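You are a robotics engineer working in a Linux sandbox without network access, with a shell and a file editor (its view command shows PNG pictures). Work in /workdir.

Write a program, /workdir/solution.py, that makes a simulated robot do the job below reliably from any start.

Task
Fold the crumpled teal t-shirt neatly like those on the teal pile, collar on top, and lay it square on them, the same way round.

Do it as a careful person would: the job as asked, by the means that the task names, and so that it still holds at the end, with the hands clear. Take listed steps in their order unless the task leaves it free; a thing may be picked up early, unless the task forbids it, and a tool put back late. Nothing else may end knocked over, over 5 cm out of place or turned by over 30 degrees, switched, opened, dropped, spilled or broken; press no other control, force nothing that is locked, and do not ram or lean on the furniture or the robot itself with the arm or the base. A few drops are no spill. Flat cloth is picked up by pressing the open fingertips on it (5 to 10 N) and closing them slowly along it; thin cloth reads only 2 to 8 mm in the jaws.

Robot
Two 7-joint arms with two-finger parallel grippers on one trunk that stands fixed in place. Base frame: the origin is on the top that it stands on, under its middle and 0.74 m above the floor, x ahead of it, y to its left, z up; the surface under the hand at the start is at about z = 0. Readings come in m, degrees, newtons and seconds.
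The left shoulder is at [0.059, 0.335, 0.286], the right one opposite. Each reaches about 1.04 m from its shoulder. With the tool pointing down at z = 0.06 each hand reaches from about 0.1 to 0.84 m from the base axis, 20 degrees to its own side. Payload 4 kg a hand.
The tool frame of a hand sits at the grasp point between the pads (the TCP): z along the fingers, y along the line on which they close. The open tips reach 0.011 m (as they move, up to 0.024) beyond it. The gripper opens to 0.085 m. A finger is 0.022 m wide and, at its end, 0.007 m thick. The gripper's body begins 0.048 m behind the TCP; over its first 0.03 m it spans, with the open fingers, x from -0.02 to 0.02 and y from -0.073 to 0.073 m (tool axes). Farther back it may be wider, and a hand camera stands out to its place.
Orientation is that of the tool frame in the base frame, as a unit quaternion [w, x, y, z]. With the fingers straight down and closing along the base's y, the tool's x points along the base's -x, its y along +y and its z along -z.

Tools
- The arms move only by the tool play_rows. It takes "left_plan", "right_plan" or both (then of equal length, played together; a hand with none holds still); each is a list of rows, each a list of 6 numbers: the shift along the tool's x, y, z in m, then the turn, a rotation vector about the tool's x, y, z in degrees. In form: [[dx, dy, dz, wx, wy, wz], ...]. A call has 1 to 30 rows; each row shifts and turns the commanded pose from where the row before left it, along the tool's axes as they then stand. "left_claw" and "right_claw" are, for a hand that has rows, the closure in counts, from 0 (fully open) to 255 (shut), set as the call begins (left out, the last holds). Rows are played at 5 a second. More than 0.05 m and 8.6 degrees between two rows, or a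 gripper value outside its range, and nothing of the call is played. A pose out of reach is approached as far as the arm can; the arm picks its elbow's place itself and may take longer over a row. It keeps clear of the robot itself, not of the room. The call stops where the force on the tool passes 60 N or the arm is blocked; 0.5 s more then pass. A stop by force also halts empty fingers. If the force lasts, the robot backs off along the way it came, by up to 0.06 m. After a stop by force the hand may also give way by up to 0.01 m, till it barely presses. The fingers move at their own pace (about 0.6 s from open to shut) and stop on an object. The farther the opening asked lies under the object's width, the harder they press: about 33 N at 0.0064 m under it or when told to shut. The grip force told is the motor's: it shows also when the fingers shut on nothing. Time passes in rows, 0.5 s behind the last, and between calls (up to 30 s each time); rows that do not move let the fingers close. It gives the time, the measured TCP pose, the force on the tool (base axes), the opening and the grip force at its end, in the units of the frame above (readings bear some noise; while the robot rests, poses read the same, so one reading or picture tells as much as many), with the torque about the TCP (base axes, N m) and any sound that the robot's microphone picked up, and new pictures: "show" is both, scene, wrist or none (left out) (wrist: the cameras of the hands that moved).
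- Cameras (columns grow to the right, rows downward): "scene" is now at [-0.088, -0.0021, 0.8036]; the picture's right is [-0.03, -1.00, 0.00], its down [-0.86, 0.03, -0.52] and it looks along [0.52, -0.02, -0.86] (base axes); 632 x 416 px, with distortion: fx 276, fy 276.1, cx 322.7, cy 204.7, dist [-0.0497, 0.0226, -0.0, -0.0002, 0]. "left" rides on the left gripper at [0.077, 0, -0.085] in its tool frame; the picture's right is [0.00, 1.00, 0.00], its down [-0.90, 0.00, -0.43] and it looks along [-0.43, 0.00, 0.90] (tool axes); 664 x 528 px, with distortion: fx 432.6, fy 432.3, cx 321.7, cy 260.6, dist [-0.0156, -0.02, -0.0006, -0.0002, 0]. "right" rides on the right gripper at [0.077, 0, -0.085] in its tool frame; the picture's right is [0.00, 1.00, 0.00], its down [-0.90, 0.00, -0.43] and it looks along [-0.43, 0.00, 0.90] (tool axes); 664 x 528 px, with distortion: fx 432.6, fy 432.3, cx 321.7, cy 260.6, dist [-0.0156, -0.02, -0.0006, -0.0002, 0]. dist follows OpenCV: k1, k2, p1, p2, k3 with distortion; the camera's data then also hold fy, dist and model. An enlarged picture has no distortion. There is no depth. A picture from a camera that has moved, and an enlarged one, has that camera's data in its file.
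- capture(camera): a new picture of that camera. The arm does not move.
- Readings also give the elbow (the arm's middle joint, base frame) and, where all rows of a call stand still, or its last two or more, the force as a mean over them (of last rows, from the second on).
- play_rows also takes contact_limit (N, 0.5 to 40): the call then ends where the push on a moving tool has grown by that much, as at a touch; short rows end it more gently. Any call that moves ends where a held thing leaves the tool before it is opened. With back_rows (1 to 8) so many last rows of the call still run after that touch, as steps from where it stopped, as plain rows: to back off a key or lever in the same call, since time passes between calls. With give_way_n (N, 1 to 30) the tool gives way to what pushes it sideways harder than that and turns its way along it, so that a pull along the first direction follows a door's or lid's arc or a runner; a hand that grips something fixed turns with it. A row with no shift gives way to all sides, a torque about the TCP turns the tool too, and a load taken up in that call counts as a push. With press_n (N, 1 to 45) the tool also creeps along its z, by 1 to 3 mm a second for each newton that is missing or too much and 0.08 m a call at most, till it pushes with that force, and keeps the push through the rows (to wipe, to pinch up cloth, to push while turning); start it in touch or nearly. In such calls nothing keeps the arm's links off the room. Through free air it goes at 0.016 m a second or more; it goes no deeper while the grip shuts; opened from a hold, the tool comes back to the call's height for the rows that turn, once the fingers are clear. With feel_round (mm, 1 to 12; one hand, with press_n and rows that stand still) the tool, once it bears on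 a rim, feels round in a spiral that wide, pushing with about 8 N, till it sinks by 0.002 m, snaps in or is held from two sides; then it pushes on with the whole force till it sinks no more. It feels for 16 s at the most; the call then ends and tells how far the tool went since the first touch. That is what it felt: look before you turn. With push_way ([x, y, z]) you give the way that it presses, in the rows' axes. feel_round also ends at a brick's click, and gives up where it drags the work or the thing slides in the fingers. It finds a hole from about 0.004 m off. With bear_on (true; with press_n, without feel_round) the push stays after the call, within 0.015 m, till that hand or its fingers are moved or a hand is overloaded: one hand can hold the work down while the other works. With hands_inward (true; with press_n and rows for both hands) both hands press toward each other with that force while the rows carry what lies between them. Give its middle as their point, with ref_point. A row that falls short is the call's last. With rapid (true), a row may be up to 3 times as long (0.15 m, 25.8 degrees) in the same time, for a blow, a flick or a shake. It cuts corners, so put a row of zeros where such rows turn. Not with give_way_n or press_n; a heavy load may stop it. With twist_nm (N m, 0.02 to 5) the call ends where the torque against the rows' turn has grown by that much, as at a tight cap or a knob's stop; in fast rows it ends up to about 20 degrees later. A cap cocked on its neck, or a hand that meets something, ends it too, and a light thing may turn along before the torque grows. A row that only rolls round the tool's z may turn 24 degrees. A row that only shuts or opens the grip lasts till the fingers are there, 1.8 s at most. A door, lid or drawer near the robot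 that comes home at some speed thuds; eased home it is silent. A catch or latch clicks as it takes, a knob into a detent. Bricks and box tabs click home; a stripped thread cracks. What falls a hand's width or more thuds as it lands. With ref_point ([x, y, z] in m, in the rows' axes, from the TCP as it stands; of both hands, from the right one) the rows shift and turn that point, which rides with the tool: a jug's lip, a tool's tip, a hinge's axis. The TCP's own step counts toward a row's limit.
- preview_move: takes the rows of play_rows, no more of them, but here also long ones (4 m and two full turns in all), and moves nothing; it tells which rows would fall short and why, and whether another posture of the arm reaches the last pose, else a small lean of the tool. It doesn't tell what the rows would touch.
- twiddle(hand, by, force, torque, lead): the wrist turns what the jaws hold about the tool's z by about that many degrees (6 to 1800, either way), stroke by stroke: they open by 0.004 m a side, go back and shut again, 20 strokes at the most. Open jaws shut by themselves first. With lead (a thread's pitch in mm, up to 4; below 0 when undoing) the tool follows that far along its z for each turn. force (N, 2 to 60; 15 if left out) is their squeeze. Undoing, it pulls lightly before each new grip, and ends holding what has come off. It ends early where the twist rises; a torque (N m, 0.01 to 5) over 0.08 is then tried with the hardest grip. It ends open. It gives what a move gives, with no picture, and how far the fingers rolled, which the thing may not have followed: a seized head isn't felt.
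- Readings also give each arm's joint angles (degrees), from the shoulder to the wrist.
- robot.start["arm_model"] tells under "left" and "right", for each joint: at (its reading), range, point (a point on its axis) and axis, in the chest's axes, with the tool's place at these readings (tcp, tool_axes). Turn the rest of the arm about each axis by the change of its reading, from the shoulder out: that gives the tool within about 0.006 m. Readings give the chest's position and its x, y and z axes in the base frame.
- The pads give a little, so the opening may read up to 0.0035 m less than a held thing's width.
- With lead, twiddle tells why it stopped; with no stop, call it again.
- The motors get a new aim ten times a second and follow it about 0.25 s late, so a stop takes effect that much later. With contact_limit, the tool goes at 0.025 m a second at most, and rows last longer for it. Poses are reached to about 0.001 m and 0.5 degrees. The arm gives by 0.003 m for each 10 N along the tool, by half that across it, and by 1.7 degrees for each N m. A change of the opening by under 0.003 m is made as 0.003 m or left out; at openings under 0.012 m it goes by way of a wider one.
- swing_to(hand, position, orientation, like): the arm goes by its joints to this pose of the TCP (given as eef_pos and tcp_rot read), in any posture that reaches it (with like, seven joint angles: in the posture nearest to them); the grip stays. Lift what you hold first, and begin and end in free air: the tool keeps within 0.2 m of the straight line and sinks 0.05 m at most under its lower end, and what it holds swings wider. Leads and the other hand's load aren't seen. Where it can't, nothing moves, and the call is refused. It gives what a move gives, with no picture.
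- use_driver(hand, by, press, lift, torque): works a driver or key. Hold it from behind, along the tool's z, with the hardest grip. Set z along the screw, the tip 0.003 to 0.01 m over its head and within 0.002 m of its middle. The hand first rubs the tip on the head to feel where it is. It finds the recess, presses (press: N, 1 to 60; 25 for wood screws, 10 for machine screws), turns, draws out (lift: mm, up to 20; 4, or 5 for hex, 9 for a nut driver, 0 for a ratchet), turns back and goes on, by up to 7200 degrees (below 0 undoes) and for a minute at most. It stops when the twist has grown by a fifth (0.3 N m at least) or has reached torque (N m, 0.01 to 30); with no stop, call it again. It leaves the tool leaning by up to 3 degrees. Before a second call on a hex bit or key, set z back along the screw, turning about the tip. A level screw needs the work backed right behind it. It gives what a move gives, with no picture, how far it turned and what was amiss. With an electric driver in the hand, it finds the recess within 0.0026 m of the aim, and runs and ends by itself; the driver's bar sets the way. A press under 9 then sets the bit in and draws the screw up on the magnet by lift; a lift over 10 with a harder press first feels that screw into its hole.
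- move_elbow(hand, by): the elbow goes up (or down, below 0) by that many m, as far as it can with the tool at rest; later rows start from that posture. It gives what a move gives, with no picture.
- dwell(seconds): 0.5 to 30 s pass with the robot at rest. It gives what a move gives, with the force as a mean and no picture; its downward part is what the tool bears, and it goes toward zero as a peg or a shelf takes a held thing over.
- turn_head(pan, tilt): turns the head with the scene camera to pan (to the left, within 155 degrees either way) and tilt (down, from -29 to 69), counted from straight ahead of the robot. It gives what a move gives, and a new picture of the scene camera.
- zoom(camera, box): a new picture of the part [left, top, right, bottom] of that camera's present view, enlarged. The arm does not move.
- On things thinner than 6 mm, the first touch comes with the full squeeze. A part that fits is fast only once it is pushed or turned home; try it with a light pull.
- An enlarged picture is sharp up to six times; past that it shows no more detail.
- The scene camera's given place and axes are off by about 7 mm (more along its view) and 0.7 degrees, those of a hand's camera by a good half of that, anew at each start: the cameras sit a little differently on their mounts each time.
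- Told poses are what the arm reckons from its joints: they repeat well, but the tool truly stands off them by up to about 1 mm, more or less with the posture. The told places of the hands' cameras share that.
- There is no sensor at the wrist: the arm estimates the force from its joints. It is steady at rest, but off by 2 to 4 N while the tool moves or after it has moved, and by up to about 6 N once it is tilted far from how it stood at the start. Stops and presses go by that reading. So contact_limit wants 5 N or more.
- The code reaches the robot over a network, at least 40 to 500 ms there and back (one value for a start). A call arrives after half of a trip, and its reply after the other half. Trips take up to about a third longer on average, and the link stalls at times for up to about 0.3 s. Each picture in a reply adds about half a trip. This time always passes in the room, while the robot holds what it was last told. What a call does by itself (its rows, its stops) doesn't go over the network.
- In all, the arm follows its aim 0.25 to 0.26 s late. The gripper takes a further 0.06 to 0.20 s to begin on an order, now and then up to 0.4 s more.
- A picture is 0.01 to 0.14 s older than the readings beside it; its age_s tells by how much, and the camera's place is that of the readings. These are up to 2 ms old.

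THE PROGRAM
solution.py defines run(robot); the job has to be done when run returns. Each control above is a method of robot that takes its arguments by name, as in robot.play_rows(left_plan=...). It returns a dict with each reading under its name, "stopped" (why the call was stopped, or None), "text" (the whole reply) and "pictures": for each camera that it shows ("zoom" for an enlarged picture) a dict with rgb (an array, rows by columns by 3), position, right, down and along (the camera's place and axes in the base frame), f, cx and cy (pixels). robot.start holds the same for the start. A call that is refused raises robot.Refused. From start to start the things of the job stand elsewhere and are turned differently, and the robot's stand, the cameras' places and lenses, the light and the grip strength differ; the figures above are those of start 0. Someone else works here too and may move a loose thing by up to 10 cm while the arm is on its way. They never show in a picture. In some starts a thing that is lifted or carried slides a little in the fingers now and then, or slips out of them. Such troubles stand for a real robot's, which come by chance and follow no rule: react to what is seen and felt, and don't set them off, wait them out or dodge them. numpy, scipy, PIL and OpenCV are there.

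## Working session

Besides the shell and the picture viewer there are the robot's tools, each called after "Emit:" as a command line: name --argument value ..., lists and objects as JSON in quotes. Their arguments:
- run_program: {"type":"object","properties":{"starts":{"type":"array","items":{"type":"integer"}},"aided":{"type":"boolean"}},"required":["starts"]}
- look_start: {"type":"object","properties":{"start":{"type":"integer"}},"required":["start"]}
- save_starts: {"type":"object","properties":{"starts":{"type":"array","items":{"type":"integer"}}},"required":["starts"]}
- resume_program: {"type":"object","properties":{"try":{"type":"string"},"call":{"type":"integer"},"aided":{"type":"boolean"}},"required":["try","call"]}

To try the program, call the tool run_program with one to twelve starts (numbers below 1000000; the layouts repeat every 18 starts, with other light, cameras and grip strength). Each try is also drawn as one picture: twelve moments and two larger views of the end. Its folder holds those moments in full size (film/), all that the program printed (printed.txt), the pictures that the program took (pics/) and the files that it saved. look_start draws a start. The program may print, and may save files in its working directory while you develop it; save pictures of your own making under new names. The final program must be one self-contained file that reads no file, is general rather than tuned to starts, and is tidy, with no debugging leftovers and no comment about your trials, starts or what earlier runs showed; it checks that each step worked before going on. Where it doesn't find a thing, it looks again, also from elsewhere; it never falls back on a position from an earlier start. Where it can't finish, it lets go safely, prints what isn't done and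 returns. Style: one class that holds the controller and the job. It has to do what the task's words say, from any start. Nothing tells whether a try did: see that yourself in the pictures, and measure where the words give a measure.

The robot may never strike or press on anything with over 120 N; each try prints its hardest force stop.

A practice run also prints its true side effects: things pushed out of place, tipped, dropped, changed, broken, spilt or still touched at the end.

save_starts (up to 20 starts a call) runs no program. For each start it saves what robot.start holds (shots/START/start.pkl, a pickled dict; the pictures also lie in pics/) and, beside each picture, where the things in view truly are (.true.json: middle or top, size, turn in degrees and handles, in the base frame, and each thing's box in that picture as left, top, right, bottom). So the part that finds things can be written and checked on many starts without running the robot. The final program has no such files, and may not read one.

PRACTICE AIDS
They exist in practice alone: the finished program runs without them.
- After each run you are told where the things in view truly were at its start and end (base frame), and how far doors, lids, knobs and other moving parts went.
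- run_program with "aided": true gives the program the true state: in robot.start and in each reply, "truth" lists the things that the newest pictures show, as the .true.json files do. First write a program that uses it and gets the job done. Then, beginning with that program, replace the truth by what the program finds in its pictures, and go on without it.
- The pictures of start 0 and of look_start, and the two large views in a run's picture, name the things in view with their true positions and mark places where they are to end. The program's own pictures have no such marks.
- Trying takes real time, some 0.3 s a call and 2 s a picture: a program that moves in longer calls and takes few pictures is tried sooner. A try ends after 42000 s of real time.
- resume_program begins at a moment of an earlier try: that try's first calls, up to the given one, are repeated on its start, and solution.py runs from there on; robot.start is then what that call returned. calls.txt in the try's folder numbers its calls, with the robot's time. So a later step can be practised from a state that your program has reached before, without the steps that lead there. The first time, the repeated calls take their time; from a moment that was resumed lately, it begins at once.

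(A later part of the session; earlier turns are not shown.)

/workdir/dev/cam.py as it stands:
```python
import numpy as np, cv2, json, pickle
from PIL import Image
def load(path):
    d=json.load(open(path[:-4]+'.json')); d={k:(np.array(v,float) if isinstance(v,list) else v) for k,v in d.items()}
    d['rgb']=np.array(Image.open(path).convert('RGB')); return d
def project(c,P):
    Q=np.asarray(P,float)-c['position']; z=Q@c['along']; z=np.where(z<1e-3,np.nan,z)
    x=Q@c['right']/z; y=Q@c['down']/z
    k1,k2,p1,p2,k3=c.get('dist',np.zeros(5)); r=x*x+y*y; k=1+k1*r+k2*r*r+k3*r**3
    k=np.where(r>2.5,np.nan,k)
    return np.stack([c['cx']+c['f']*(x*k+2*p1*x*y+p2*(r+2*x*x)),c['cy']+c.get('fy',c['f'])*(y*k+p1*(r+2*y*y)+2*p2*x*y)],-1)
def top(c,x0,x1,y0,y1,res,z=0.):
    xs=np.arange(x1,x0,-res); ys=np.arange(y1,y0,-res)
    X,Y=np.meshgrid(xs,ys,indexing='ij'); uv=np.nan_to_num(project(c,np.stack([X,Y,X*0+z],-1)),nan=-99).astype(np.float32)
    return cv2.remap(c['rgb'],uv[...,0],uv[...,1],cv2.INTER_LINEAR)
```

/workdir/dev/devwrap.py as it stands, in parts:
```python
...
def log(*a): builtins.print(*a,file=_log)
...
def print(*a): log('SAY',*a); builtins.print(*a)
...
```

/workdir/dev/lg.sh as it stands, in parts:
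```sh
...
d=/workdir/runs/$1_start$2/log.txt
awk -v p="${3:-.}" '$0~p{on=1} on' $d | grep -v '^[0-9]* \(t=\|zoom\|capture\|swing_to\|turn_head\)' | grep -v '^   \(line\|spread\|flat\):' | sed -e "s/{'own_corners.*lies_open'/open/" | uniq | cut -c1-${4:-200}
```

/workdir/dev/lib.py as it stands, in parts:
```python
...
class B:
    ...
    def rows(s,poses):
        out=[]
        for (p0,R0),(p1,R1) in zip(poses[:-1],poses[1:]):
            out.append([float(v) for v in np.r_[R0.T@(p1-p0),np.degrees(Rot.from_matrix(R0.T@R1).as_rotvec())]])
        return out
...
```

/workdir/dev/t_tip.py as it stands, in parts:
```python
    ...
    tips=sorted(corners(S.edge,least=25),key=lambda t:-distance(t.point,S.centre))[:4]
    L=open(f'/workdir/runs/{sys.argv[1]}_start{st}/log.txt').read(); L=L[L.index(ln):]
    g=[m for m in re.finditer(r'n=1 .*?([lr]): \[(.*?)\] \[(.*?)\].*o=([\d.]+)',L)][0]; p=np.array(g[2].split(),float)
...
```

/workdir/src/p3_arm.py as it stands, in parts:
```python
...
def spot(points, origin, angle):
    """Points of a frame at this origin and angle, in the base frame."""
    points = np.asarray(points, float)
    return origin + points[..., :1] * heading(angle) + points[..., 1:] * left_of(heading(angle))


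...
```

```bash
cd /workdir/dev; cat pk.py; cat vis.py; for s in 378 380 404 413 417 419 420; do echo "== $s"; awk '/== fold_hem/{on=1} on' ../runs/009_start$s/log.txt | grep ' t=' | grep 'l:.*r:' | head -17 | sed -e 's/ e\[[^]]*\] j\[[^]]*\]//g' | cut -c1-200 | awk '{print}' | grep -v 'l: \[0.3[67][0-9]* *0.3[45]' | sed -n '2p;4p;8p;9p;10p;11p;12p'; done
```

```text
"""pk.py run size half cols start:look ... : top views of the given LOOKs"""
import sys,re,glob,pickle
from vis import *
def look(run,st,n,z=0.004):
    d=glob.glob(f'/workdir/runs/{run}_start{st}')[0]; M=pickle.load(open(d+'/mounts.pkl','rb'))
    Z=sorted(glob.glob(d+'/pics/*_zoom.png'),key=lambda f:int(f.split('/')[-1].split('_')[0])); nz=0
    for ln in open(d+'/log.txt'):
        nz+=bool(re.match(r'\d+ zoom',ln))
        if re.match(rf'\s+LOOK {n} ',ln): break
    im=top_view(remounted(load(Z[nz-1]),M['scene']),z); c=re.search(r"at=(\[.*?\])",ln); c=np.array(eval(c[1])) if c else np.array([.33,0])
    return im,min(cloth_patches(im),key=lambda q:distance(cell_points(np.argwhere(q).mean(0)),c)),ln
if __name__=='__main__':
    run,size,half,cols=sys.argv[1],int(sys.argv[2]),float(sys.argv[3]),int(sys.argv[4]); ims=[]
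    for a in sys.argv[5:]:
        im,P,ln=look(run,*a.split(':')); c=np.argwhere(P); ims.append(cv2.resize(crop(im,cell_points((c.min(0)+c.max(0))/2),half),(size,size),interpolation=cv2.INTER_CUBIC))
    sheet(ims,cols,sys.argv[5:])
import sys,glob,time,os
for f in ('p0_head','p1_vision','p2_shape','p3_arm'): exec(open(f'/workdir/src/{f}.py').read())
from cam import load
np.set_printoptions(precision=3,suppress=True,linewidth=200)
def px(p): c=point_cells(p); return (int(c[1]),int(c[0]))
def crop(im,c,r=0.33):
    i,j=point_cells(c); n=int(r/CELL); im=np.pad(im,((n,n),(n,n),(0,0)))
    return np.ascontiguousarray(im[i:i+2*n,j:j+2*n][::-1,::-1])
def sheet(ims,cols,names=None,w=None,out='/workdir/pics/m.png'):
    if w: ims=[cv2.resize(i,(w,int(w*i.shape[0]/i.shape[1])),interpolation=cv2.INTER_AREA) for i in ims]
    for i,n in zip(ims,names or []):
        for k,l in enumerate(n.split('\n')): cv2.putText(i,l,(3,13+14*k),cv2.FONT_HERSHEY_SIMPLEX,0.42,(255,255,255),1,cv2.LINE_AA)
    ims=ims+[np.zeros_like(ims[0])]*(-len(ims)%cols)
    cv2.imwrite(out,np.vstack([np.hstack(ims[k:k+cols]) for k in range(0,len(ims),cols)])[...,::-1])
== 378
118 t=315.9 w=5152 n=4  l: [0.3   0.249 0.002] [26. -3. -2.] F[ 2. -2. 12.] o=0.041 r: [0.188 0.19  0.002] [-154.    0.    0.] F[-1. -0.  8.] o=0.0406
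120 t=322.2 w=5438 n=20  l: [ 0.463 -0.074  0.015] [27. -9. 18.] F[1. 2. 1.] o=0.0051 r: [ 0.344 -0.127  0.016] [-154.    2.   23.] F[ 0.  2. -2.] o=0.0039
133 t=351.1 w=5678 n=3  l: [0.396 0.068 0.005] [25. -5. -3.] F[1. 1. 4.] o=0.0456 r: [0.271 0.013 0.007] [25. 15.  7.] F[ 0. -2.  9.] o=0.0456
134 t=352.8 w=5767 n=1  l: [0.398 0.066 0.008] [25. -5. -3.] F[ 2.  0. 10.] o=0.0086 r: [0.273 0.012 0.009] [25. 15.  7.] F[-0. -4. 13.] o=0.0062
135 t=355.8 w=5897 n=10  l: [ 0.46  -0.069  0.291] [25. -9. -1.] F[-0.  0. -2.] o=0.0074 r: [ 0.335 -0.126  0.291] [25. 16. -2.] F[ 0. -1.  0.] o=0.0059
136 t=360.6 w=6100 n=16  l: [0.194 0.506 0.289] [ 91.  -4. -12.] F[ 1. -1. -2.] o=0.007 r: [0.194 0.369 0.291] [ 92. -15.  25.] F[ 2.  0. -2.] o=0.0059
137 t=364.9 w=6296 n=17  l: [0.42  0.51  0.055] [ 91. -20.  -1.] F[-0. -0.  4.] o=0.0074 r: [0.422 0.376 0.061] [ 91. -20.  38.] F[-3.  2.  3.] o=0.0059
== 380
120 t=292.7 w=4340 n=5  l: [ 0.118 -0.18   0.087] [144.  -0.   0.] F[-0. -2.  1.] o=0.0395 r: [ 0.228 -0.249  0.085] [-29. -11.   5.] F[-1. -0.  1.] o=0.0403
123 t=295.7 w=4434 n=1  l: [ 0.118 -0.181  0.004] [144.  -0.   0.] F[-0.  2. 12.] o=0.0049 r: [ 0.23  -0.247  0.006] [-28. -15.   8.] F[ 2.  4. 16.] o=0.0042
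137 t=328.5 w=4925 n=14  l: [ 0.238 -0.021  0.068] [-32.   4.  -2.] F[ 2. -1.  1.] o=0.0452 r: [ 0.356 -0.093  0.071] [-31. -18.  11.] F[0. 1. 1.] o=0.0445
139 t=330.0 w=4960 n=3  l: [ 0.24  -0.02   0.005] [-32.   4.  -2.] F[ 1.  1. 12.] o=0.0464 r: [ 0.357 -0.092  0.008] [-31. -18.  11.] F[-1.  0.  7.] o=0.0448
140 t=332.0 w=5090 n=1  l: [ 0.24  -0.022  0.007] [-32.   4.  -2.] F[ 2.  1. 17.] o=0.008 r: [ 0.359 -0.092  0.009] [-31. -17.  11.] F[1. 1. 7.] o=0.0068
141 t=334.7 w=5263 n=10  l: [0.318 0.107 0.289] [-32.   5.   0.] F[-1. -1. -0.] o=0.0068 r: [0.436 0.035 0.292] [-31. -19.   9.] F[-2.  1. -1.] o=0.0068
142 t=339.1 w=5474 n=17  l: [0.092 0.608 0.291] [-79. -16.   3.] F[ 1. -3.  2.] o=0.0065 r: [0.096 0.469 0.293] [-70. -42.  34.] F[-2.  1.  0.] o=0.0061
== 404
123 t=329.3 w=5219 n=4  l: [0.332 0.118 0.003] [161.   3.  -2.] F[-2.  0. 14.] o=0.0416 r: [0.459 0.099 0.002] [-18.  -0.  -0.] F[-1. -0.  7.] o=0.0408
125 t=335.8 w=5525 n=20  l: [ 0.223 -0.2    0.016] [161.   4.  11.] F[0. 1. 1.] o=0.004 r: [ 0.339 -0.258  0.016] [-19.   2.  20.] F[-1. -0.  1.] o=0.004
138 t=363.0 w=5731 n=3  l: [ 0.399 -0.1    0.005] [162.  -9.   2.] F[-1.  1.  7.] o=0.046 r: [ 0.267 -0.058  0.007] [162.  15.  -5.] F[-1.  0. 10.] o=0.0464
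139 t=365.0 w=5851 n=1  l: [ 0.399 -0.103  0.008] [162.  -8.   2.] F[-1. -2.  9.] o=0.0076 r: [ 0.267 -0.057  0.009] [162.  15.  -5.] F[-1.  0. 17.] o=0.0076
140 t=368.1 w=5988 n=11  l: [ 0.351 -0.244  0.295] [162.  -3.  -8.] F[-2.  2.  1.] o=0.0072 r: [ 0.221 -0.201  0.295] [162.  20. -25.] F[0. 2. 0.] o=0.0064
141 t=374.3 w=6240 n=24  l: [0.136 0.457 0.294] [-89.  -8. -21.] F[1. 2. 1.] o=0.0064 r: [0.142 0.32  0.294] [-121.  -38.   15.] F[-2. -2. -1.] o=0.006
142 t=379.2 w=6458 n=21  l: [0.371 0.463 0.054] [-89. -20.  -6.] F[-1. -1.  3.] o=0.0064 r: [0.376 0.324 0.056] [-113.    6.   15.] F[-4.  0.  4.] o=0.0056
== 413
145 t=359.9 w=5844 n=4  l: [0.371 0.156 0.002] [170.   4.  -1.] F[-1.  0.  8.] o=0.0405 r: [0.493 0.132 0.003] [-10.   0.  -0.] F[-2. -2.  9.] o=0.0407
147 t=365.7 w=6064 n=20  l: [ 0.305 -0.205  0.019] [170.   7.  19.] F[-1.  0.  3.] o=0.0044 r: [ 0.428 -0.224  0.015] [-10.   3.  20.] F[-0. -0. -2.] o=0.0028
160 t=392.3 w=6226 n=3  l: [ 0.335 -0.042  0.008] [-11.  22.  -4.] F[-2.  0.  7.] o=0.0453 r: [ 0.466 -0.065  0.005] [-10.  -3.   1.] F[ 0. -3.  2.] o=0.0453
161 t=394.0 w=6309 n=1  l: [ 0.337 -0.042  0.009] [-10.  22.  -4.] F[-0.  1. 10.] o=0.0032 r: [ 0.467 -0.065  0.008] [-10.  -2.   1.] F[ 2. -4.  7.] o=0.0071
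162 t=397.0 w=6441 n=11  l: [ 0.307 -0.191  0.296] [-10.  19.  -4.] F[-1. -0.  1.] o=0.0032 r: [ 0.436 -0.216  0.297] [-11.  -6.   1.] F[-1. -1. -3.] o=0.0069
163 t=400.6 w=6566 n=15  l: [ 0.312 -0.472  0.295] [-88.  -1. -41.] F[-2. -0. -2.] o=0.0032 r: [ 0.311 -0.608  0.295] [-88.   0.   0.] F[ 1.  0. -1.] o=0.0064
== 417
97 t=268.1 w=4102 n=4  l: [0.316 0.145 0.002] [163.  -0.  -0.] F[-1.  1.  9.] o=0.0404 r: [0.438 0.101 0.001] [-17.  -0.  -0.] F[-0. -2.  8.] o=0.0404
99 t=275.9 w=4564 n=20  l: [ 0.208 -0.205  0.018] [163.   2.   8.] F[1. 2. 2.] o=0.004 r: [ 0.33  -0.237  0.016] [-18.  -1.  21.] F[1. 0. 2.] o=0.0044
112 t=300.1 w=4797 n=3  l: [ 0.386 -0.088  0.005] [-17.  -4.   1.] F[1. 1. 7.] o=0.0456 r: [ 0.251 -0.048  0.006] [-17.  16.  -5.] F[ 2.  0. 10.] o=0.0452
113 t=305.8 w=5110 n=1  l: [ 0.386 -0.09   0.007] [-17.  -4.   1.] F[-0. -0. 10.] o=0.0075 r: [ 0.251 -0.049  0.008] [-17.  16.  -5.] F[ 0. -2. 14.] o=0.0068
114 t=309.5 w=5299 n=11  l: [ 0.341 -0.233  0.288] [-17.  -9.  -8.] F[-1.  0. -0.] o=0.0064 r: [ 0.207 -0.192  0.288] [-17.  10. -22.] F[ 0.  0. -2.] o=0.0064
115 t=314.4 w=5519 n=21  l: [0.143 0.368 0.288] [ 90. -33.  -9.] F[ 1. -0. -0.] o=0.006 r: [0.142 0.228 0.286] [ 90. -17.  13.] F[ 1.  1. -0.] o=0.006
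116 t=318.7 w=5734 n=18  l: [0.369 0.368 0.056] [ 90. -20.   0.] F[ 0. -1.  1.] o=0.006 r: [0.367 0.227 0.055] [ 90. -20.  21.] F[-2.  1.  3.] o=0.006
== 419
95 t=249.3 w=3638 n=5  l: [ 0.183 -0.24   0.084] [148.   2.  -1.] F[-0. -0. -1.] o=0.0396 r: [ 0.294 -0.302  0.085] [-29.  -0.  -0.] F[-0. -2. -0.] o=0.0396
98 t=252.3 w=3703 n=1  l: [ 0.185 -0.241  0.005] [148.  10.  -6.] F[ 2.  2. 12.] o=0.0043 r: [ 0.297 -0.301  0.004] [-29.  -5.   3.] F[-0.  1. 16.] o=0.0052
112 t=282.2 w=4113 n=14  l: [ 0.28  -0.07   0.071] [-25.  11.  -5.] F[1. 2. 2.] o=0.0452 r: [ 0.405 -0.128  0.07 ] [-25. -10.   4.] F[-2. -1. -2.] o=0.0448
114 t=284.0 w=4170 n=3  l: [ 0.281 -0.07   0.007] [-25.  11.  -5.] F[-0.  1.  6.] o=0.0461 r: [ 0.406 -0.127  0.006] [-25.  -9.   5.] F[-1. -1.  5.] o=0.0456
115 t=286.2 w=4306 n=1  l: [ 0.282 -0.073  0.009] [-25.  11.  -5.] F[ 1. -2. 10.] o=0.0032 r: [ 0.407 -0.126  0.007] [-25.  -9.   5.] F[-0. -0.  8.] o=0.0052
116 t=289.0 w=4445 n=11  l: [0.347 0.068 0.295] [-25.  11.  -5.] F[-0.  0. -1.] o=0.0032 r: [0.47  0.009 0.294] [-25. -12.   5.] F[-2. -1. -2.] o=0.0048
117 t=292.7 w=4626 n=15  l: [0.19  0.308 0.295] [-92. -25. -16.] F[ 0. -1. -0.] o=0.0032 r: [0.191 0.171 0.295] [-89. -19.  18.] F[-2. -1. -2.] o=0.0043
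== 420
95 t=234.2 w=3225 n=5  l: [ 0.141 -0.198  0.085] [147.  -0.   0.] F[-1.  1. -1.] o=0.0396 r: [ 0.257 -0.258  0.086] [-30.  -5.   3.] F[ 2. -0.  2.] o=0.0396
98 t=242.0 w=3492 n=1  l: [ 0.143 -0.2    0.004] [147.   0.  -0.] F[ 0.  2. 11.] o=0.0041 r: [ 0.259 -0.257  0.005] [-28. -10.   6.] F[ 2.  3. 17.] o=0.0043
112 t=273.9 w=3783 n=14  l: [ 0.245 -0.032  0.071] [-30.   0.  -1.] F[-2.  1. -1.] o=0.0452 r: [ 0.368 -0.102  0.071] [-30. -21.  12.] F[ 1. -1.  1.] o=0.0452
114 t=275.8 w=3813 n=3  l: [ 0.245 -0.033  0.005] [-30.   0.  -0.] F[-3.  2.  9.] o=0.0456 r: [ 0.368 -0.102  0.009] [-29. -21.  12.] F[0. 0. 9.] o=0.0456
115 t=277.3 w=3897 n=1  l: [ 0.245 -0.035  0.007] [-30.   1.  -1.] F[-2.  1. 12.] o=0.0056 r: [ 0.37  -0.101  0.011] [-30. -21.  13.] F[ 2.  1. 12.] o=0.0064
116 t=280.0 w=4075 n=10  l: [0.32  0.101 0.291] [-30.   5.  -2.] F[-2. -0. -1.] o=0.0052 r: [0.443 0.03  0.29 ] [-30. -16.   9.] F[-0.  0. -0.] o=0.0064
117 t=285.2 w=4370 n=18  l: [0.139 0.608 0.29 ] [-88. -16.  -1.] F[-1.  0. -1.] o=0.0048 r: [0.143 0.468 0.288] [-89. -33.  39.] F[ 2.  0. -1.] o=0.006
```

```bash
cd /workdir/dev; python3 pk.py 009 400 0.25 4 378:115 380:118 404:120 413:142 417:94 419:93 420:93; cp ../pics/m.png ../pics/m1.png; python3 pk.py 009 400 0.16 4 378:126 380:131 404:131 413:153 417:105 419:106 420:106; python3 -c "
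import cv2,numpy as np
cv2.imwrite('/workdir/pics/m.png',np.vstack([cv2.imread('/workdir/pics/m1.png'),cv2.imread('/workdir/pics/m.png')]))"
```

```text
(no output)
```

View /workdir/pics/m.png

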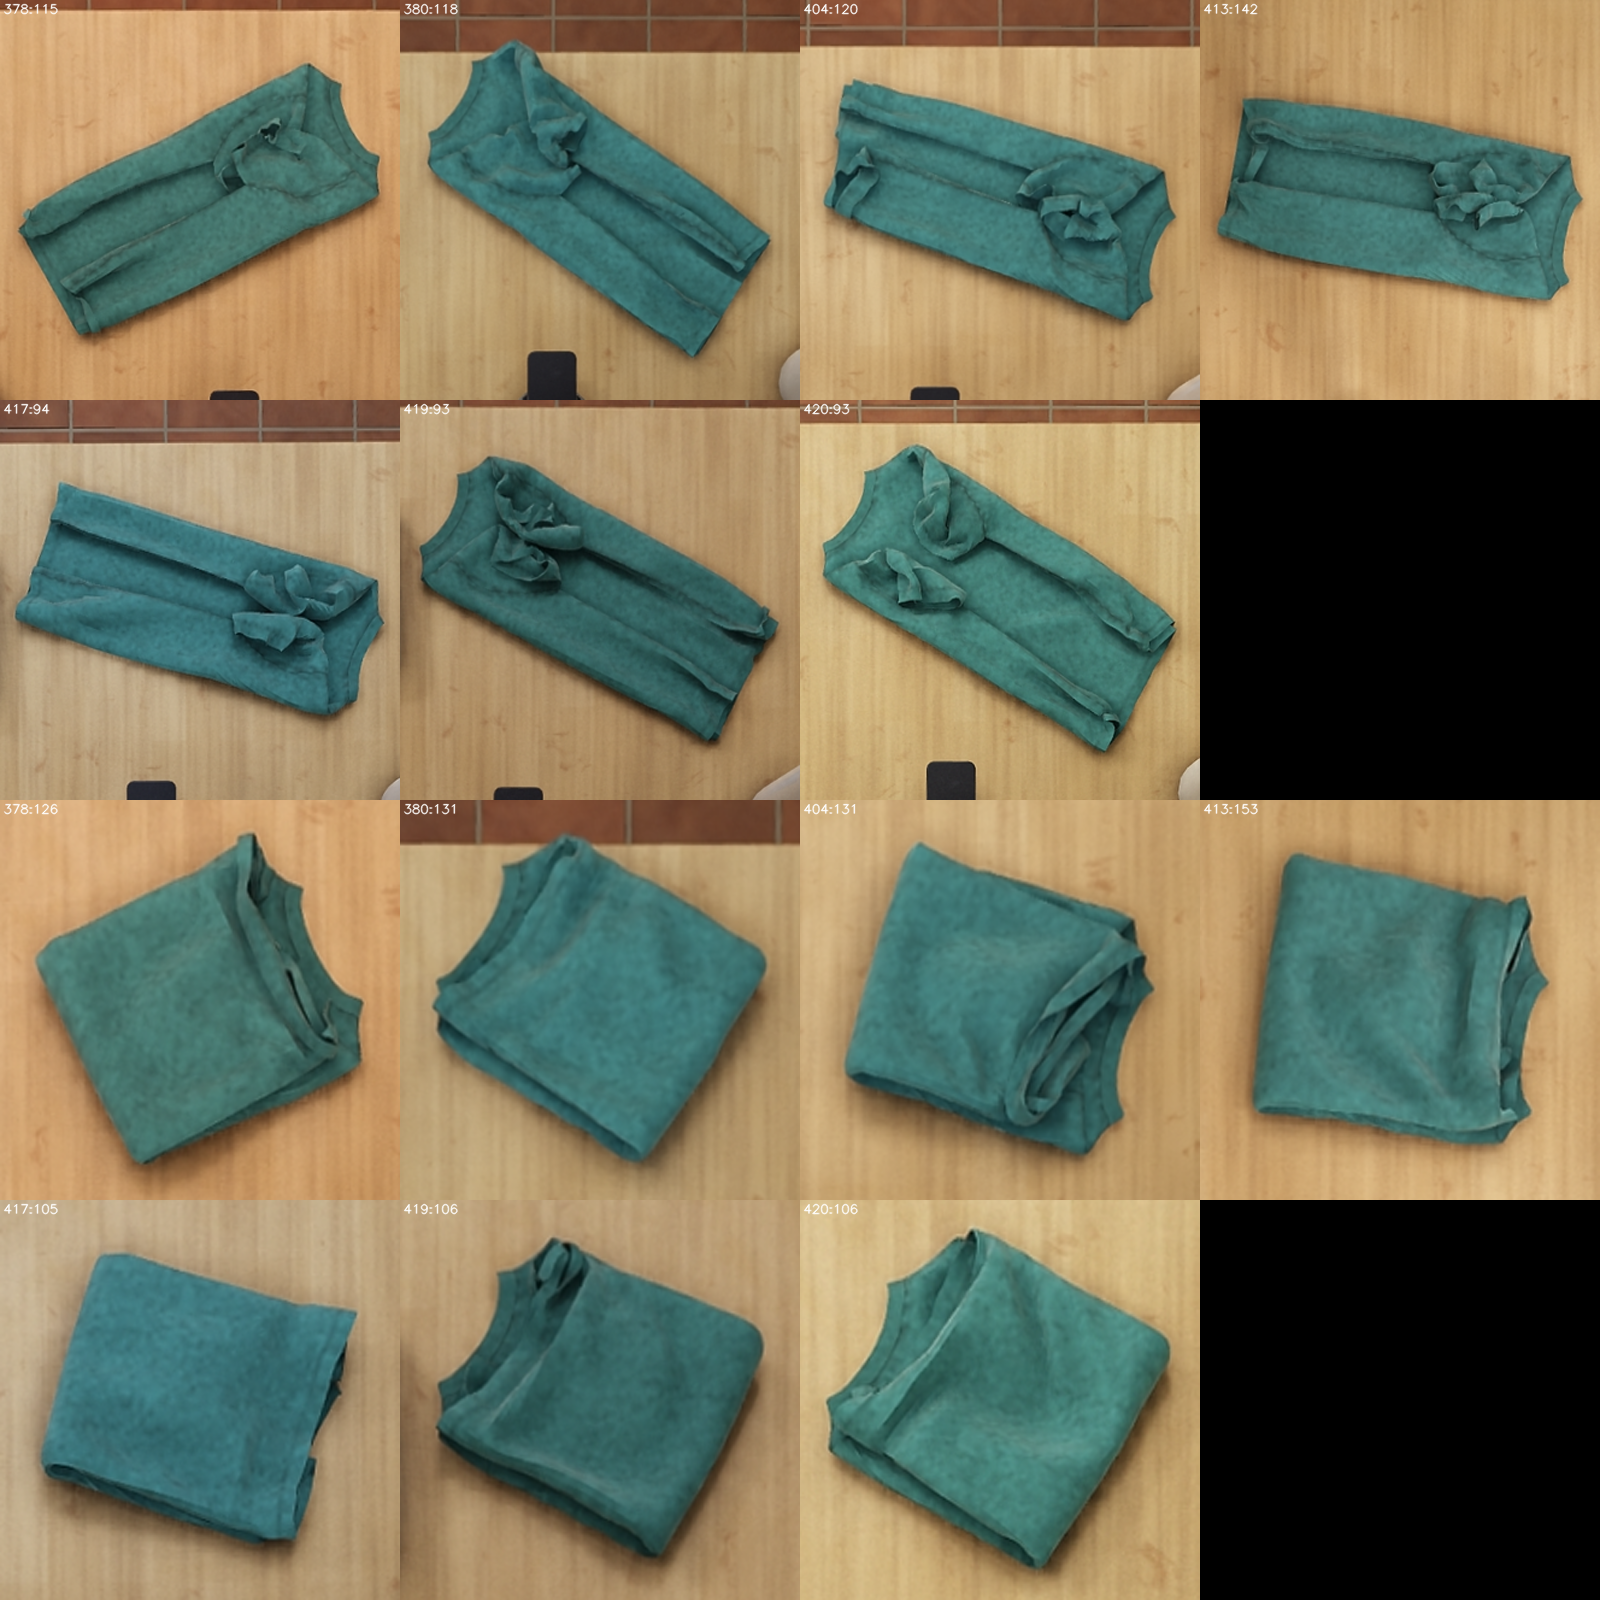

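```bash
cd /workdir/dev; grep -l 'shoulders' ../runs/*/log.txt; for f in $(grep -l 'shoulders' ../runs/*/log.txt); do echo $f; grep -A22 '== .*shoulders' $f | grep 'shoulders\|LOOK\|FRAME\|SAY' | sed -e "s/{'own_corners.*lies_open'/open/" | cut -c1-170 | head -12; done; awk '/LOOK 93/{on=1} /LOOK 107/{on=0} on' ../runs/009_start393/log.txt | sed -e "s/{'own_corners.*lies_open'/open/" -e 's/ j\[[^]]*\]//g' | cut -c1-250; grep 'flat:' ../runs/009_start393/log.txt
```

```text
../runs/008_start147/log.txt
../runs/008_start208/log.txt
../runs/008_start147/log.txt
== spread_by_shoulders
   LOOK 74 at=[0.222, -0.149] area=0.099 print=0.0000 open: 0.68, 'top_z': 0.032}
== spread_by_shoulders
   LOOK 103 at=[0.31, -0.03] area=0.114 print=0.0000 open: 0.77, 'top_z': 0.046}
../runs/008_start208/log.txt
== spread_by_shoulders
   LOOK 152 at=[0.279, 0.057] area=0.118 print=0.0000 open: 0.8, 'top_z': 0.034}
   LOOK 93 at=[0.322, -0.207] area=0.132 print=0.0014 open: 0.88, 'top_z': 0.036}
   FRAME o=[ 0.178 -0.064] a=-44.8 L=0.419 W=0.315 neck=-0.014 res=4.0 left=[164. 157. 158. 189. 138.] right=[158. 157. 157. 190. 157.] out=[35, 39] drop=[25. 20.]
   fold_on False
== spread_by_hem
   not clear 0.0 gap=-0.048@27/36[ 0.23 -0.11  0.13 26.54  6.12 -8.93][  0.35  -0.05   0.13 184.72  -2.97  -2.74]
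94 t=236.0 w=3833 n=19  l: [ 0.098 -0.179  0.07 ] [47. -4. -4.] F[-1.  0. -2.] o=0.0325 e[0.1  0.07 0.62]
95 t=242.2 w=3851 n=28  r: [0.302 0.021 0.069] [-136.    2.    2.] F[ 2. -1.  0.] o=0.0319 e[ 0.21 -0.17  0.65]
96 zoom {'camera': 'scene', 'box': [280, 122, 508, 328]}
97 t=244.9 w=3910 n=4  l: [ 0.098 -0.179  0.002] [44. -5. -5.] F[-1.  2.  8.] o=0.0325 e[0.12 0.04 0.58] r: [0.302 0.022 0.002] [-136.    0.    0.] F[-0. -4. 12.] o=0.0319 e[ 0.25 -0.13  0.6 ]
98 t=250.5 w=4223 n=1  l: [ 0.097 -0.179  0.003] [44. -5. -5.] F[-1.  1. 10.] o=0.0064 e[0.12 0.04 0.58] r: [0.303 0.023 0.003] [-136.    0.    0.] F[ 2. -1. 13.] o=0.0049 e[ 0.25 -0.13  0.61]
99 t=256.7 w=4470 n=24  l: [ 0.339 -0.067  0.464] [-90.   0. -12.] F[-1.  2.  0.] o=0.0043 e[0.17 0.25 0.68] r: [ 0.336 -0.353  0.464] [87.  0.  3.] F[ 2. -0. -1.] o=0.0041 e[ 0.03 -0.34  0.71]
100 zoom {'camera': 'scene', 'box': [347, 82, 524, 196]}
   front_faces_robot True
101 t=264.1 w=4756 n=28  l: [0.235 0.066 0.016] [-120.   13.   -3.] F[ 3. -1. 10.] o=0.0052 e[0.09 0.11 0.65] r: [ 0.09  -0.186  0.011] [ 57.   9. -21.] F[ 2. -1.  1.] o=0.0035 e[ 0.06 -0.09  0.63]
102 t=266.6 w=4847 n=1  l: [0.234 0.065 0.017] [-120.   14.   -3.] F[-1. -0.  1.] o=0.0345 e[0.09 0.12 0.65] r: [ 0.09  -0.186  0.011] [ 57.   9. -21.] F[ 2. -1. -1.] o=0.0348 e[ 0.06 -0.09  0.63]
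103 t=268.6 w=4873 n=6  l: [0.222 0.074 0.119] [-120.    8.   -5.] F[-2.  1. -1.] o=0.0345 e[0.11 0.28 0.7 ] r: [ 0.077 -0.179  0.118] [ 57.   8. -11.] F[ 2.  0. -2.] o=0.0348 e[ 0.07 -0.28  0.7 ]
104 t=273.3 w=4883 n=15  l: [0.37  0.35  0.329] [-100.   -0.    0.] F[-2.  3. -1.] o=0.0345 e[0.06 0.34 0.71] r: [ 0.369 -0.351  0.33 ] [57.  0. -0.] F[1. 0. 0.] o=0.0348 e[ 0.06 -0.34  0.71]
105 swing_to {'hand': 'right', 'position': [0.37, -0.35, 0.35400000000000004], 'orientation': [0.0, 0.8788171126619652, 0.4771587602596088, 0.0], 'like': [-4, 0, 0, 98, 0, 82, 57.00000000000006]}
106 zoom {'camera': 'scene', 'box': [170, 126, 376, 309]}
107 zoom {'camera': 'scene', 'box': [266, 118, 491, 319]}
   flat: [ 0.16 -0.06]-30:13.3 [ 0.19 -0.07]-45:17.1 [ 0.18 -0.14]0:24.0 [ 0.4  -0.37]105:87.2 [ 0.35 -0.39]90:89.6 [ 0.16 -0.09]-15:90.6 [ 0.52 -0.1 ]-165:91.4 [ 0.43 -0.35]120:91.5 [ 0.54 -0.16]-180:92.6 [0.41 0.  ]-105:93.2 [ 0.46 -0.05]-120:93.5 [ 0.52 -0.05]-150:94.7 [ 0.31 -0.39]75:94.8 [ 0.49 -0.07]-135:95.5 [0.31 0.01]-75:96.0 [ 0.54 -0.25]165:96.1
```

View /workdir/runs/009_start393/film.png

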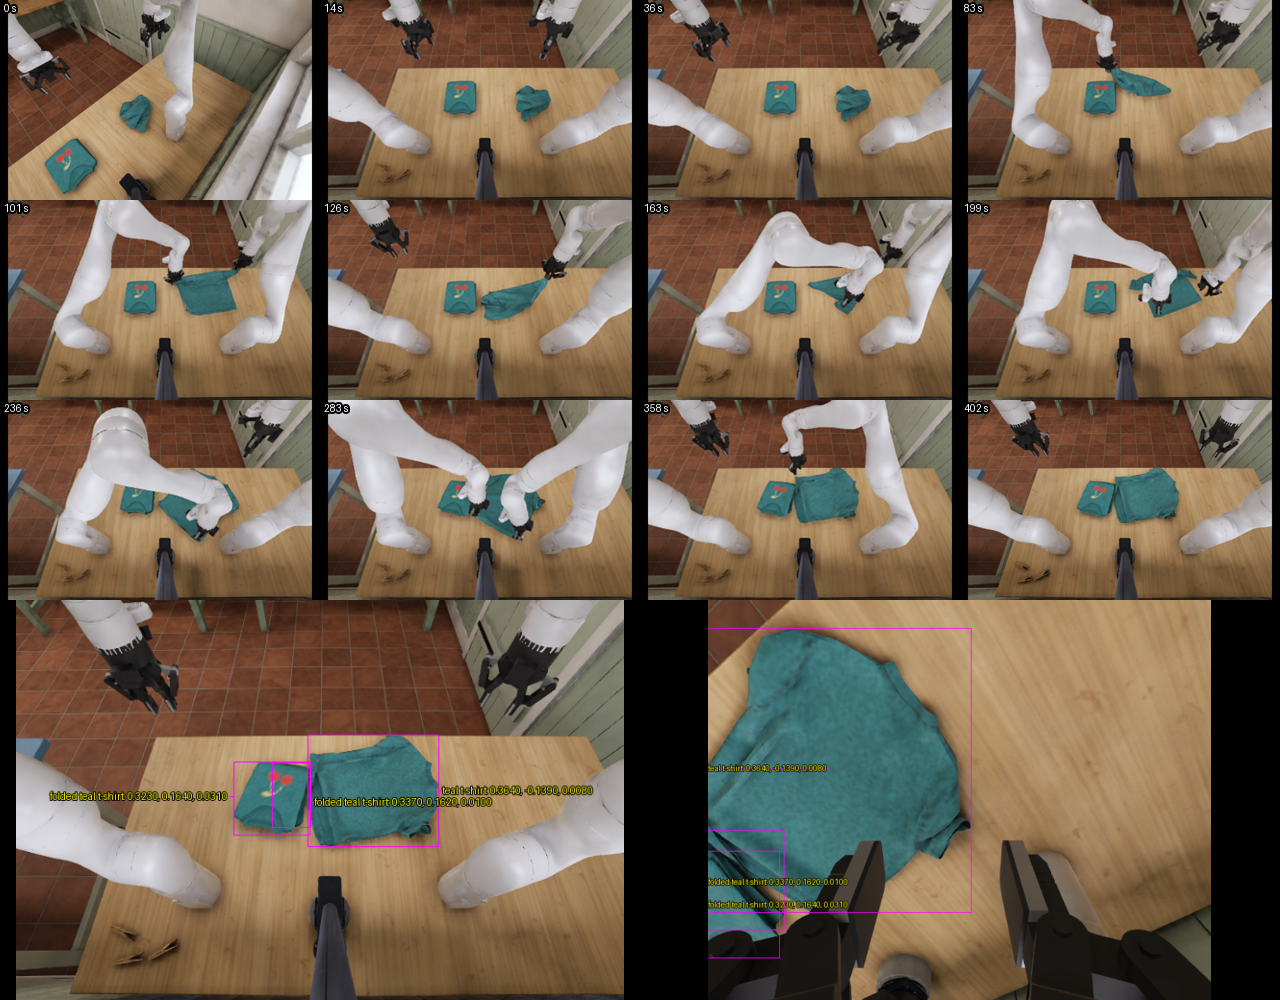

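```bash
cd /workdir/dev; python3 looks.py 008 147,208 280 - 0.3; grep -n "def spread_by_shoulders" -A22 src_008/p4_class.py
```

```text
495:    def spread_by_shoulders(self, frame):
496-        """Holds a flat shirt up by its shoulders, so that a pleat falls out of its hem, and lays it down again."""
497-        self.lays += 1
498-        grips = []
499-        for side in (1, -1):
500-            tip = frame.edge[(frame.edge @ [0.85, side]).argmax()]
501-            inward = unit([-0.85, -side])
502-            grips.append((spot(tip + 0.013 * inward, frame.origin, frame.angle), frame.angle + bearing(inward)))
503-        self.pinch(self.lift_choices(grips), [GRABBING] + [CARRYING] * 3, 0.034, frame.shape)
504-        self.hang(SHOULDER_DEPTH, stretch=False)
505-        self.lay('spread', SHOULDER_DEPTH, slack=0.0)
506-
507-    def spread_by_hem(self, shirt, hem):
508-        """Holds the shirt up by the corners of its hem and lays it out flat on its front."""
509-        opening, inset, lean = self.V['hem']
510-        grips = [(point + inset * hem.inward + 0.014 * sign * hem.across, bearing(hem.inward))
511-                 for point, sign in zip(hem.points, (1, -1))]
512-        choices = []
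513-        for lift, cost in self.lift_choices(grips):
514-            side = np.sign((lift['left'][0, :2] - lift['right'][0, :2]) @ left_of(hem.inward))
515-            hanging = {hand: track[-1] * [1, 1, 0, 1, 1, 1] + [0, 0, HEM_DEPTH + 0.05, 0, 0, 0] for hand, track in lift.items()}
516-            for way in self.lay_ways(hanging, 'flat', HEM_DEPTH, lean, 0, -side if shirt.printed > 0.0002 else side)[:5]:
517-                choices.append(({hand: np.vstack([lift[hand], way.tracks[hand]]) for hand in HANDS}, cost + way.cost))
```

View /workdir/pics/m.png

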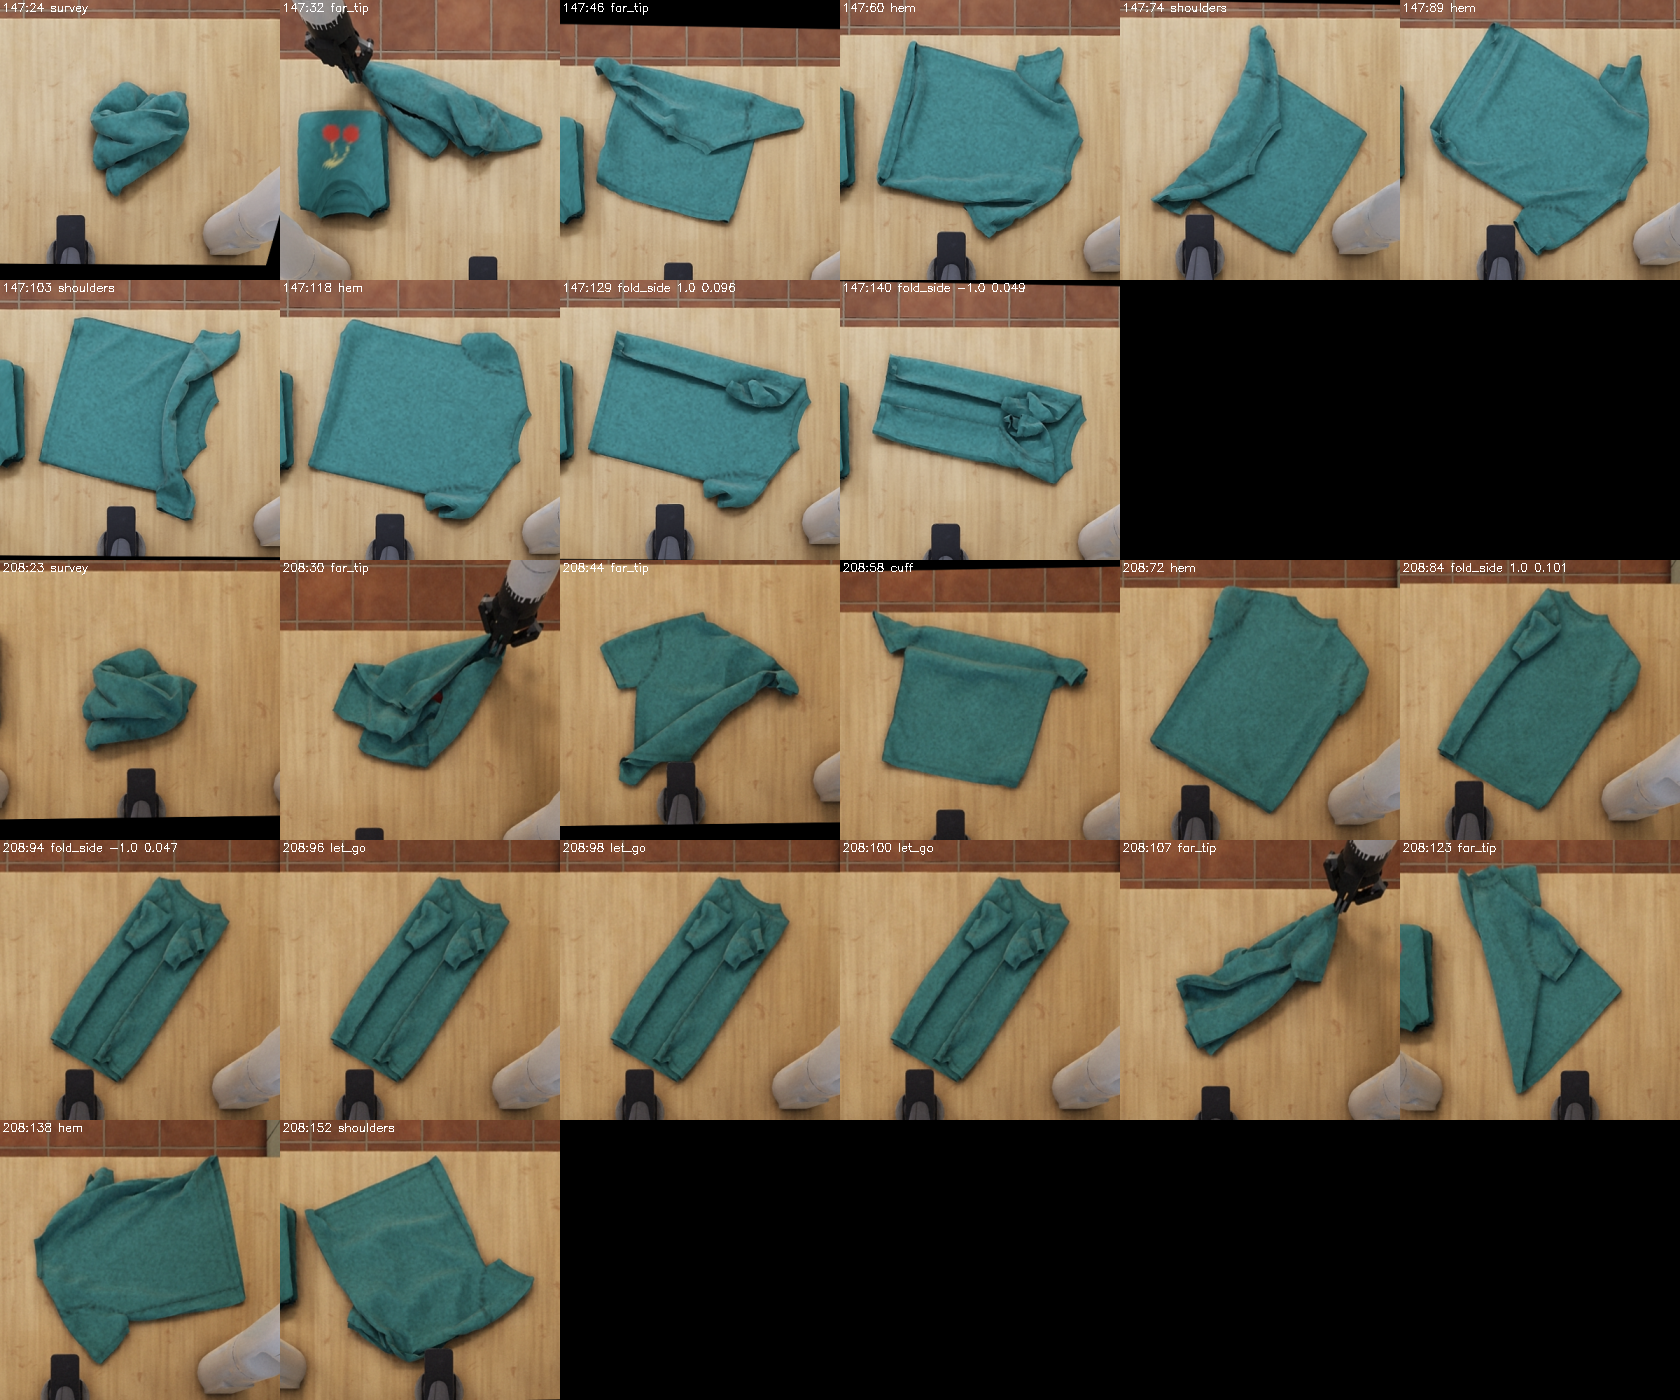

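```bash
cd /workdir/dev; cat > tr.py <<'EOF'
"""tr.py run starts: truth in the strip's frame from the flat state on"""
import sys,re
from vis import *
for st in sys.argv[2:]:
    L=open(f'/workdir/runs/{sys.argv[1]}_start{st}/log.txt').read().split('\n'); rows=[]; step=''
    for i,ln in enumerate(L):
        if ln.startswith('== '): step=ln[3:]
        if 'LOOK' in ln and 'own_corners' in ln and L[i+1].startswith('   FRAME'):
            T=eval(ln[ln.index('{'):]); m=re.search(r'o=\[(.*?)\] a=(\S+) L=(\S+) W=(\S+)',L[i+1]); rows.append((step,T,np.array(m[1].split(),float),float(m[2]),m[3],m[4]))
    k=max(i for i,r in enumerate(rows) if r[0].startswith('fold_side -1')) if any(r[0].startswith('fold_side -1') for r in rows) else None
    if k is None: continue
    o,a=rows[k][2:4]; print('==',st,a)
    for r in rows[k-2:k+2]:
        T=r[1]; f=lambda p:(1000*spot(np.array(p)[...,:2]-o,0,-a)).round().astype(int).tolist()
        print(f'  {r[0][:12]:12} o={f(r[2])} da={r[3]-a:.1f} L={r[4]} W={r[5]} hem={f(T["own_corners"][:2])} tips={f(T["own_corners"][2:])} neck={f(T["neck"])} top={T["top_z"]}')
EOF
python3 tr.py 009 378 380 404 413 417 419 420
```

```text
== 378 -63.3
  pull_sleeves o=[14, -27] da=0.1 L=0.418 W=0.315 hem=[[22, -166], [3, 122]] tips=[[312, 210], [330, -226]] neck=[421, -15] top=0.027
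  fold_side 1. o=[3, -35] da=-1.4 L=0.430 W=0.267 hem=[[17, -153], [5, 55]] tips=[[310, -34], [332, -225]] neck=[423, -1] top=0.026
  fold_side -1 o=[0, 0] da=0.0 L=0.431 W=0.178 hem=[[18, -31], [4, 47]] tips=[[311, -32], [338, 25]] neck=[421, 1] top=0.036
  fold_hem     o=[205, 1] da=-1.7 L=0.214 W=0.189 hem=[[396, -13], [406, 64]] tips=[[299, -36], [330, 23]] neck=[411, -3] top=0.044
== 380 54.2
  pull_sleeves o=[7, 2] da=1.9 L=0.424 W=0.317 hem=[[21, -154], [-2, 153]] tips=[[314, 244], [302, -168]] neck=[418, 17] top=0.02
  fold_side 1. o=[4, -18] da=0.1 L=0.429 W=0.249 hem=[[17, -147], [-2, 50]] tips=[[324, -15], [302, -167]] neck=[420, 21] top=0.024
  fold_side -1 o=[0, 0] da=0.0 L=0.429 W=0.182 hem=[[13, -37], [-2, 37]] tips=[[321, -25], [281, -61]] neck=[420, 3] top=0.048
  fold_hem     o=[205, -10] da=4.3 L=0.215 W=0.194 hem=[[390, -26], [404, 38]] tips=[[321, -23], [301, -67]] neck=[414, 6] top=0.043
== 404 -108.5
  shrug_back   o=[13, -24] da=0.0 L=0.413 W=0.314 hem=[[51, -177], [-3, 123]] tips=[[285, 192], [314, -199]] neck=[413, -9] top=0.028
  fold_side 1. o=[12, -35] da=-1.4 L=0.415 W=0.267 hem=[[44, -162], [-8, 48]] tips=[[287, -12], [309, -200]] neck=[415, -10] top=0.028
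  fold_side -1 o=[0, 0] da=0.0 L=0.426 W=0.175 hem=[[56, -23], [-10, 36]] tips=[[285, -5], [311, -1]] neck=[413, -4] top=0.035
  fold_hem     o=[200, -1] da=0.7 L=0.222 W=0.187 hem=[[380, -23], [402, 32]] tips=[[281, -6], [308, 1]] neck=[406, 2] top=0.042
== 413 -100.3
  shrug_back   o=[2, -17] da=-1.7 L=0.430 W=0.305 hem=[[21, -169], [20, 124]] tips=[[294, 164], [300, -211]] neck=[420, -17] top=0.03
  fold_side 1. o=[0, -27] da=-2.2 L=0.432 W=0.263 hem=[[11, -155], [15, 48]] tips=[[294, 15], [301, -213]] neck=[420, -18] top=0.034
  fold_side -1 o=[0, 0] da=0.0 L=0.431 W=0.188 hem=[[18, -18], [13, 40]] tips=[[299, 33], [319, -20]] neck=[421, -10] top=0.038
  fold_hem     o=[204, 5] da=-0.4 L=0.220 W=0.195 hem=[[395, -17], [391, 44]] tips=[[313, 35], [331, -9]] neck=[414, -5] top=0.044
== 417 -107.3
  spread_by_he o=[14, -10] da=0.3 L=0.416 W=0.319 hem=[[4, -167], [11, 144]] tips=[[298, 158], [313, -184]] neck=[421, -4] top=0.034
  fold_side 1. o=[3, -25] da=-1.2 L=0.425 W=0.257 hem=[[-3, -152], [1, 45]] tips=[[305, 62], [309, -184]] neck=[419, 0] top=0.038
  fold_side -1 o=[0, 0] da=0.0 L=0.430 W=0.184 hem=[[-3, -29], [1, 37]] tips=[[307, 56], [312, -14]] neck=[421, -6] top=0.037
  fold_hem     o=[204, 2] da=0.1 L=0.214 W=0.185 hem=[[416, -23], [412, 48]] tips=[[316, 61], [304, -11]] neck=[407, -6] top=0.035
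== 419 61.1
  spread_by_he o=[19, 12] da=-1.1 L=0.419 W=0.313 hem=[[26, -135], [17, 164]] tips=[[344, 196], [321, -147]] neck=[428, -3] top=0.033
  fold_side 1. o=[10, -13] da=-2.9 L=0.424 W=0.236 hem=[[18, -123], [6, 45]] tips=[[340, 1], [313, -145]] neck=[425, -2] top=0.036
  fold_side -1 o=[0, 0] da=0.0 L=0.432 W=0.183 hem=[[19, -58], [4, 30]] tips=[[339, 19], [313, -52]] neck=[422, 2] top=0.045
  fold_hem     o=[206, -9] da=3.6 L=0.218 W=0.192 hem=[[401, -61], [408, 21]] tips=[[330, 15], [312, -50]] neck=[414, -2] top=0.037
== 420 57.1
  spread_by_he o=[13, 1] da=0.6 L=0.424 W=0.312 hem=[[45, -146], [9, 159]] tips=[[296, 170], [337, -174]] neck=[425, 9] top=0.045
  fold_side 1. o=[4, -20] da=-0.3 L=0.431 W=0.249 hem=[[40, -137], [10, 76]] tips=[[303, 65], [338, -172]] neck=[422, 18] top=0.047
  fold_side -1 o=[0, 0] da=0.0 L=0.433 W=0.193 hem=[[29, -53], [8, 63]] tips=[[304, 67], [346, -20]] neck=[420, 15] top=0.05
  fold_hem     o=[201, -3] da=3.4 L=0.218 W=0.209 hem=[[378, -43], [394, 64]] tips=[[316, 72], [340, -17]] neck=[410, 22] top=0.042
```

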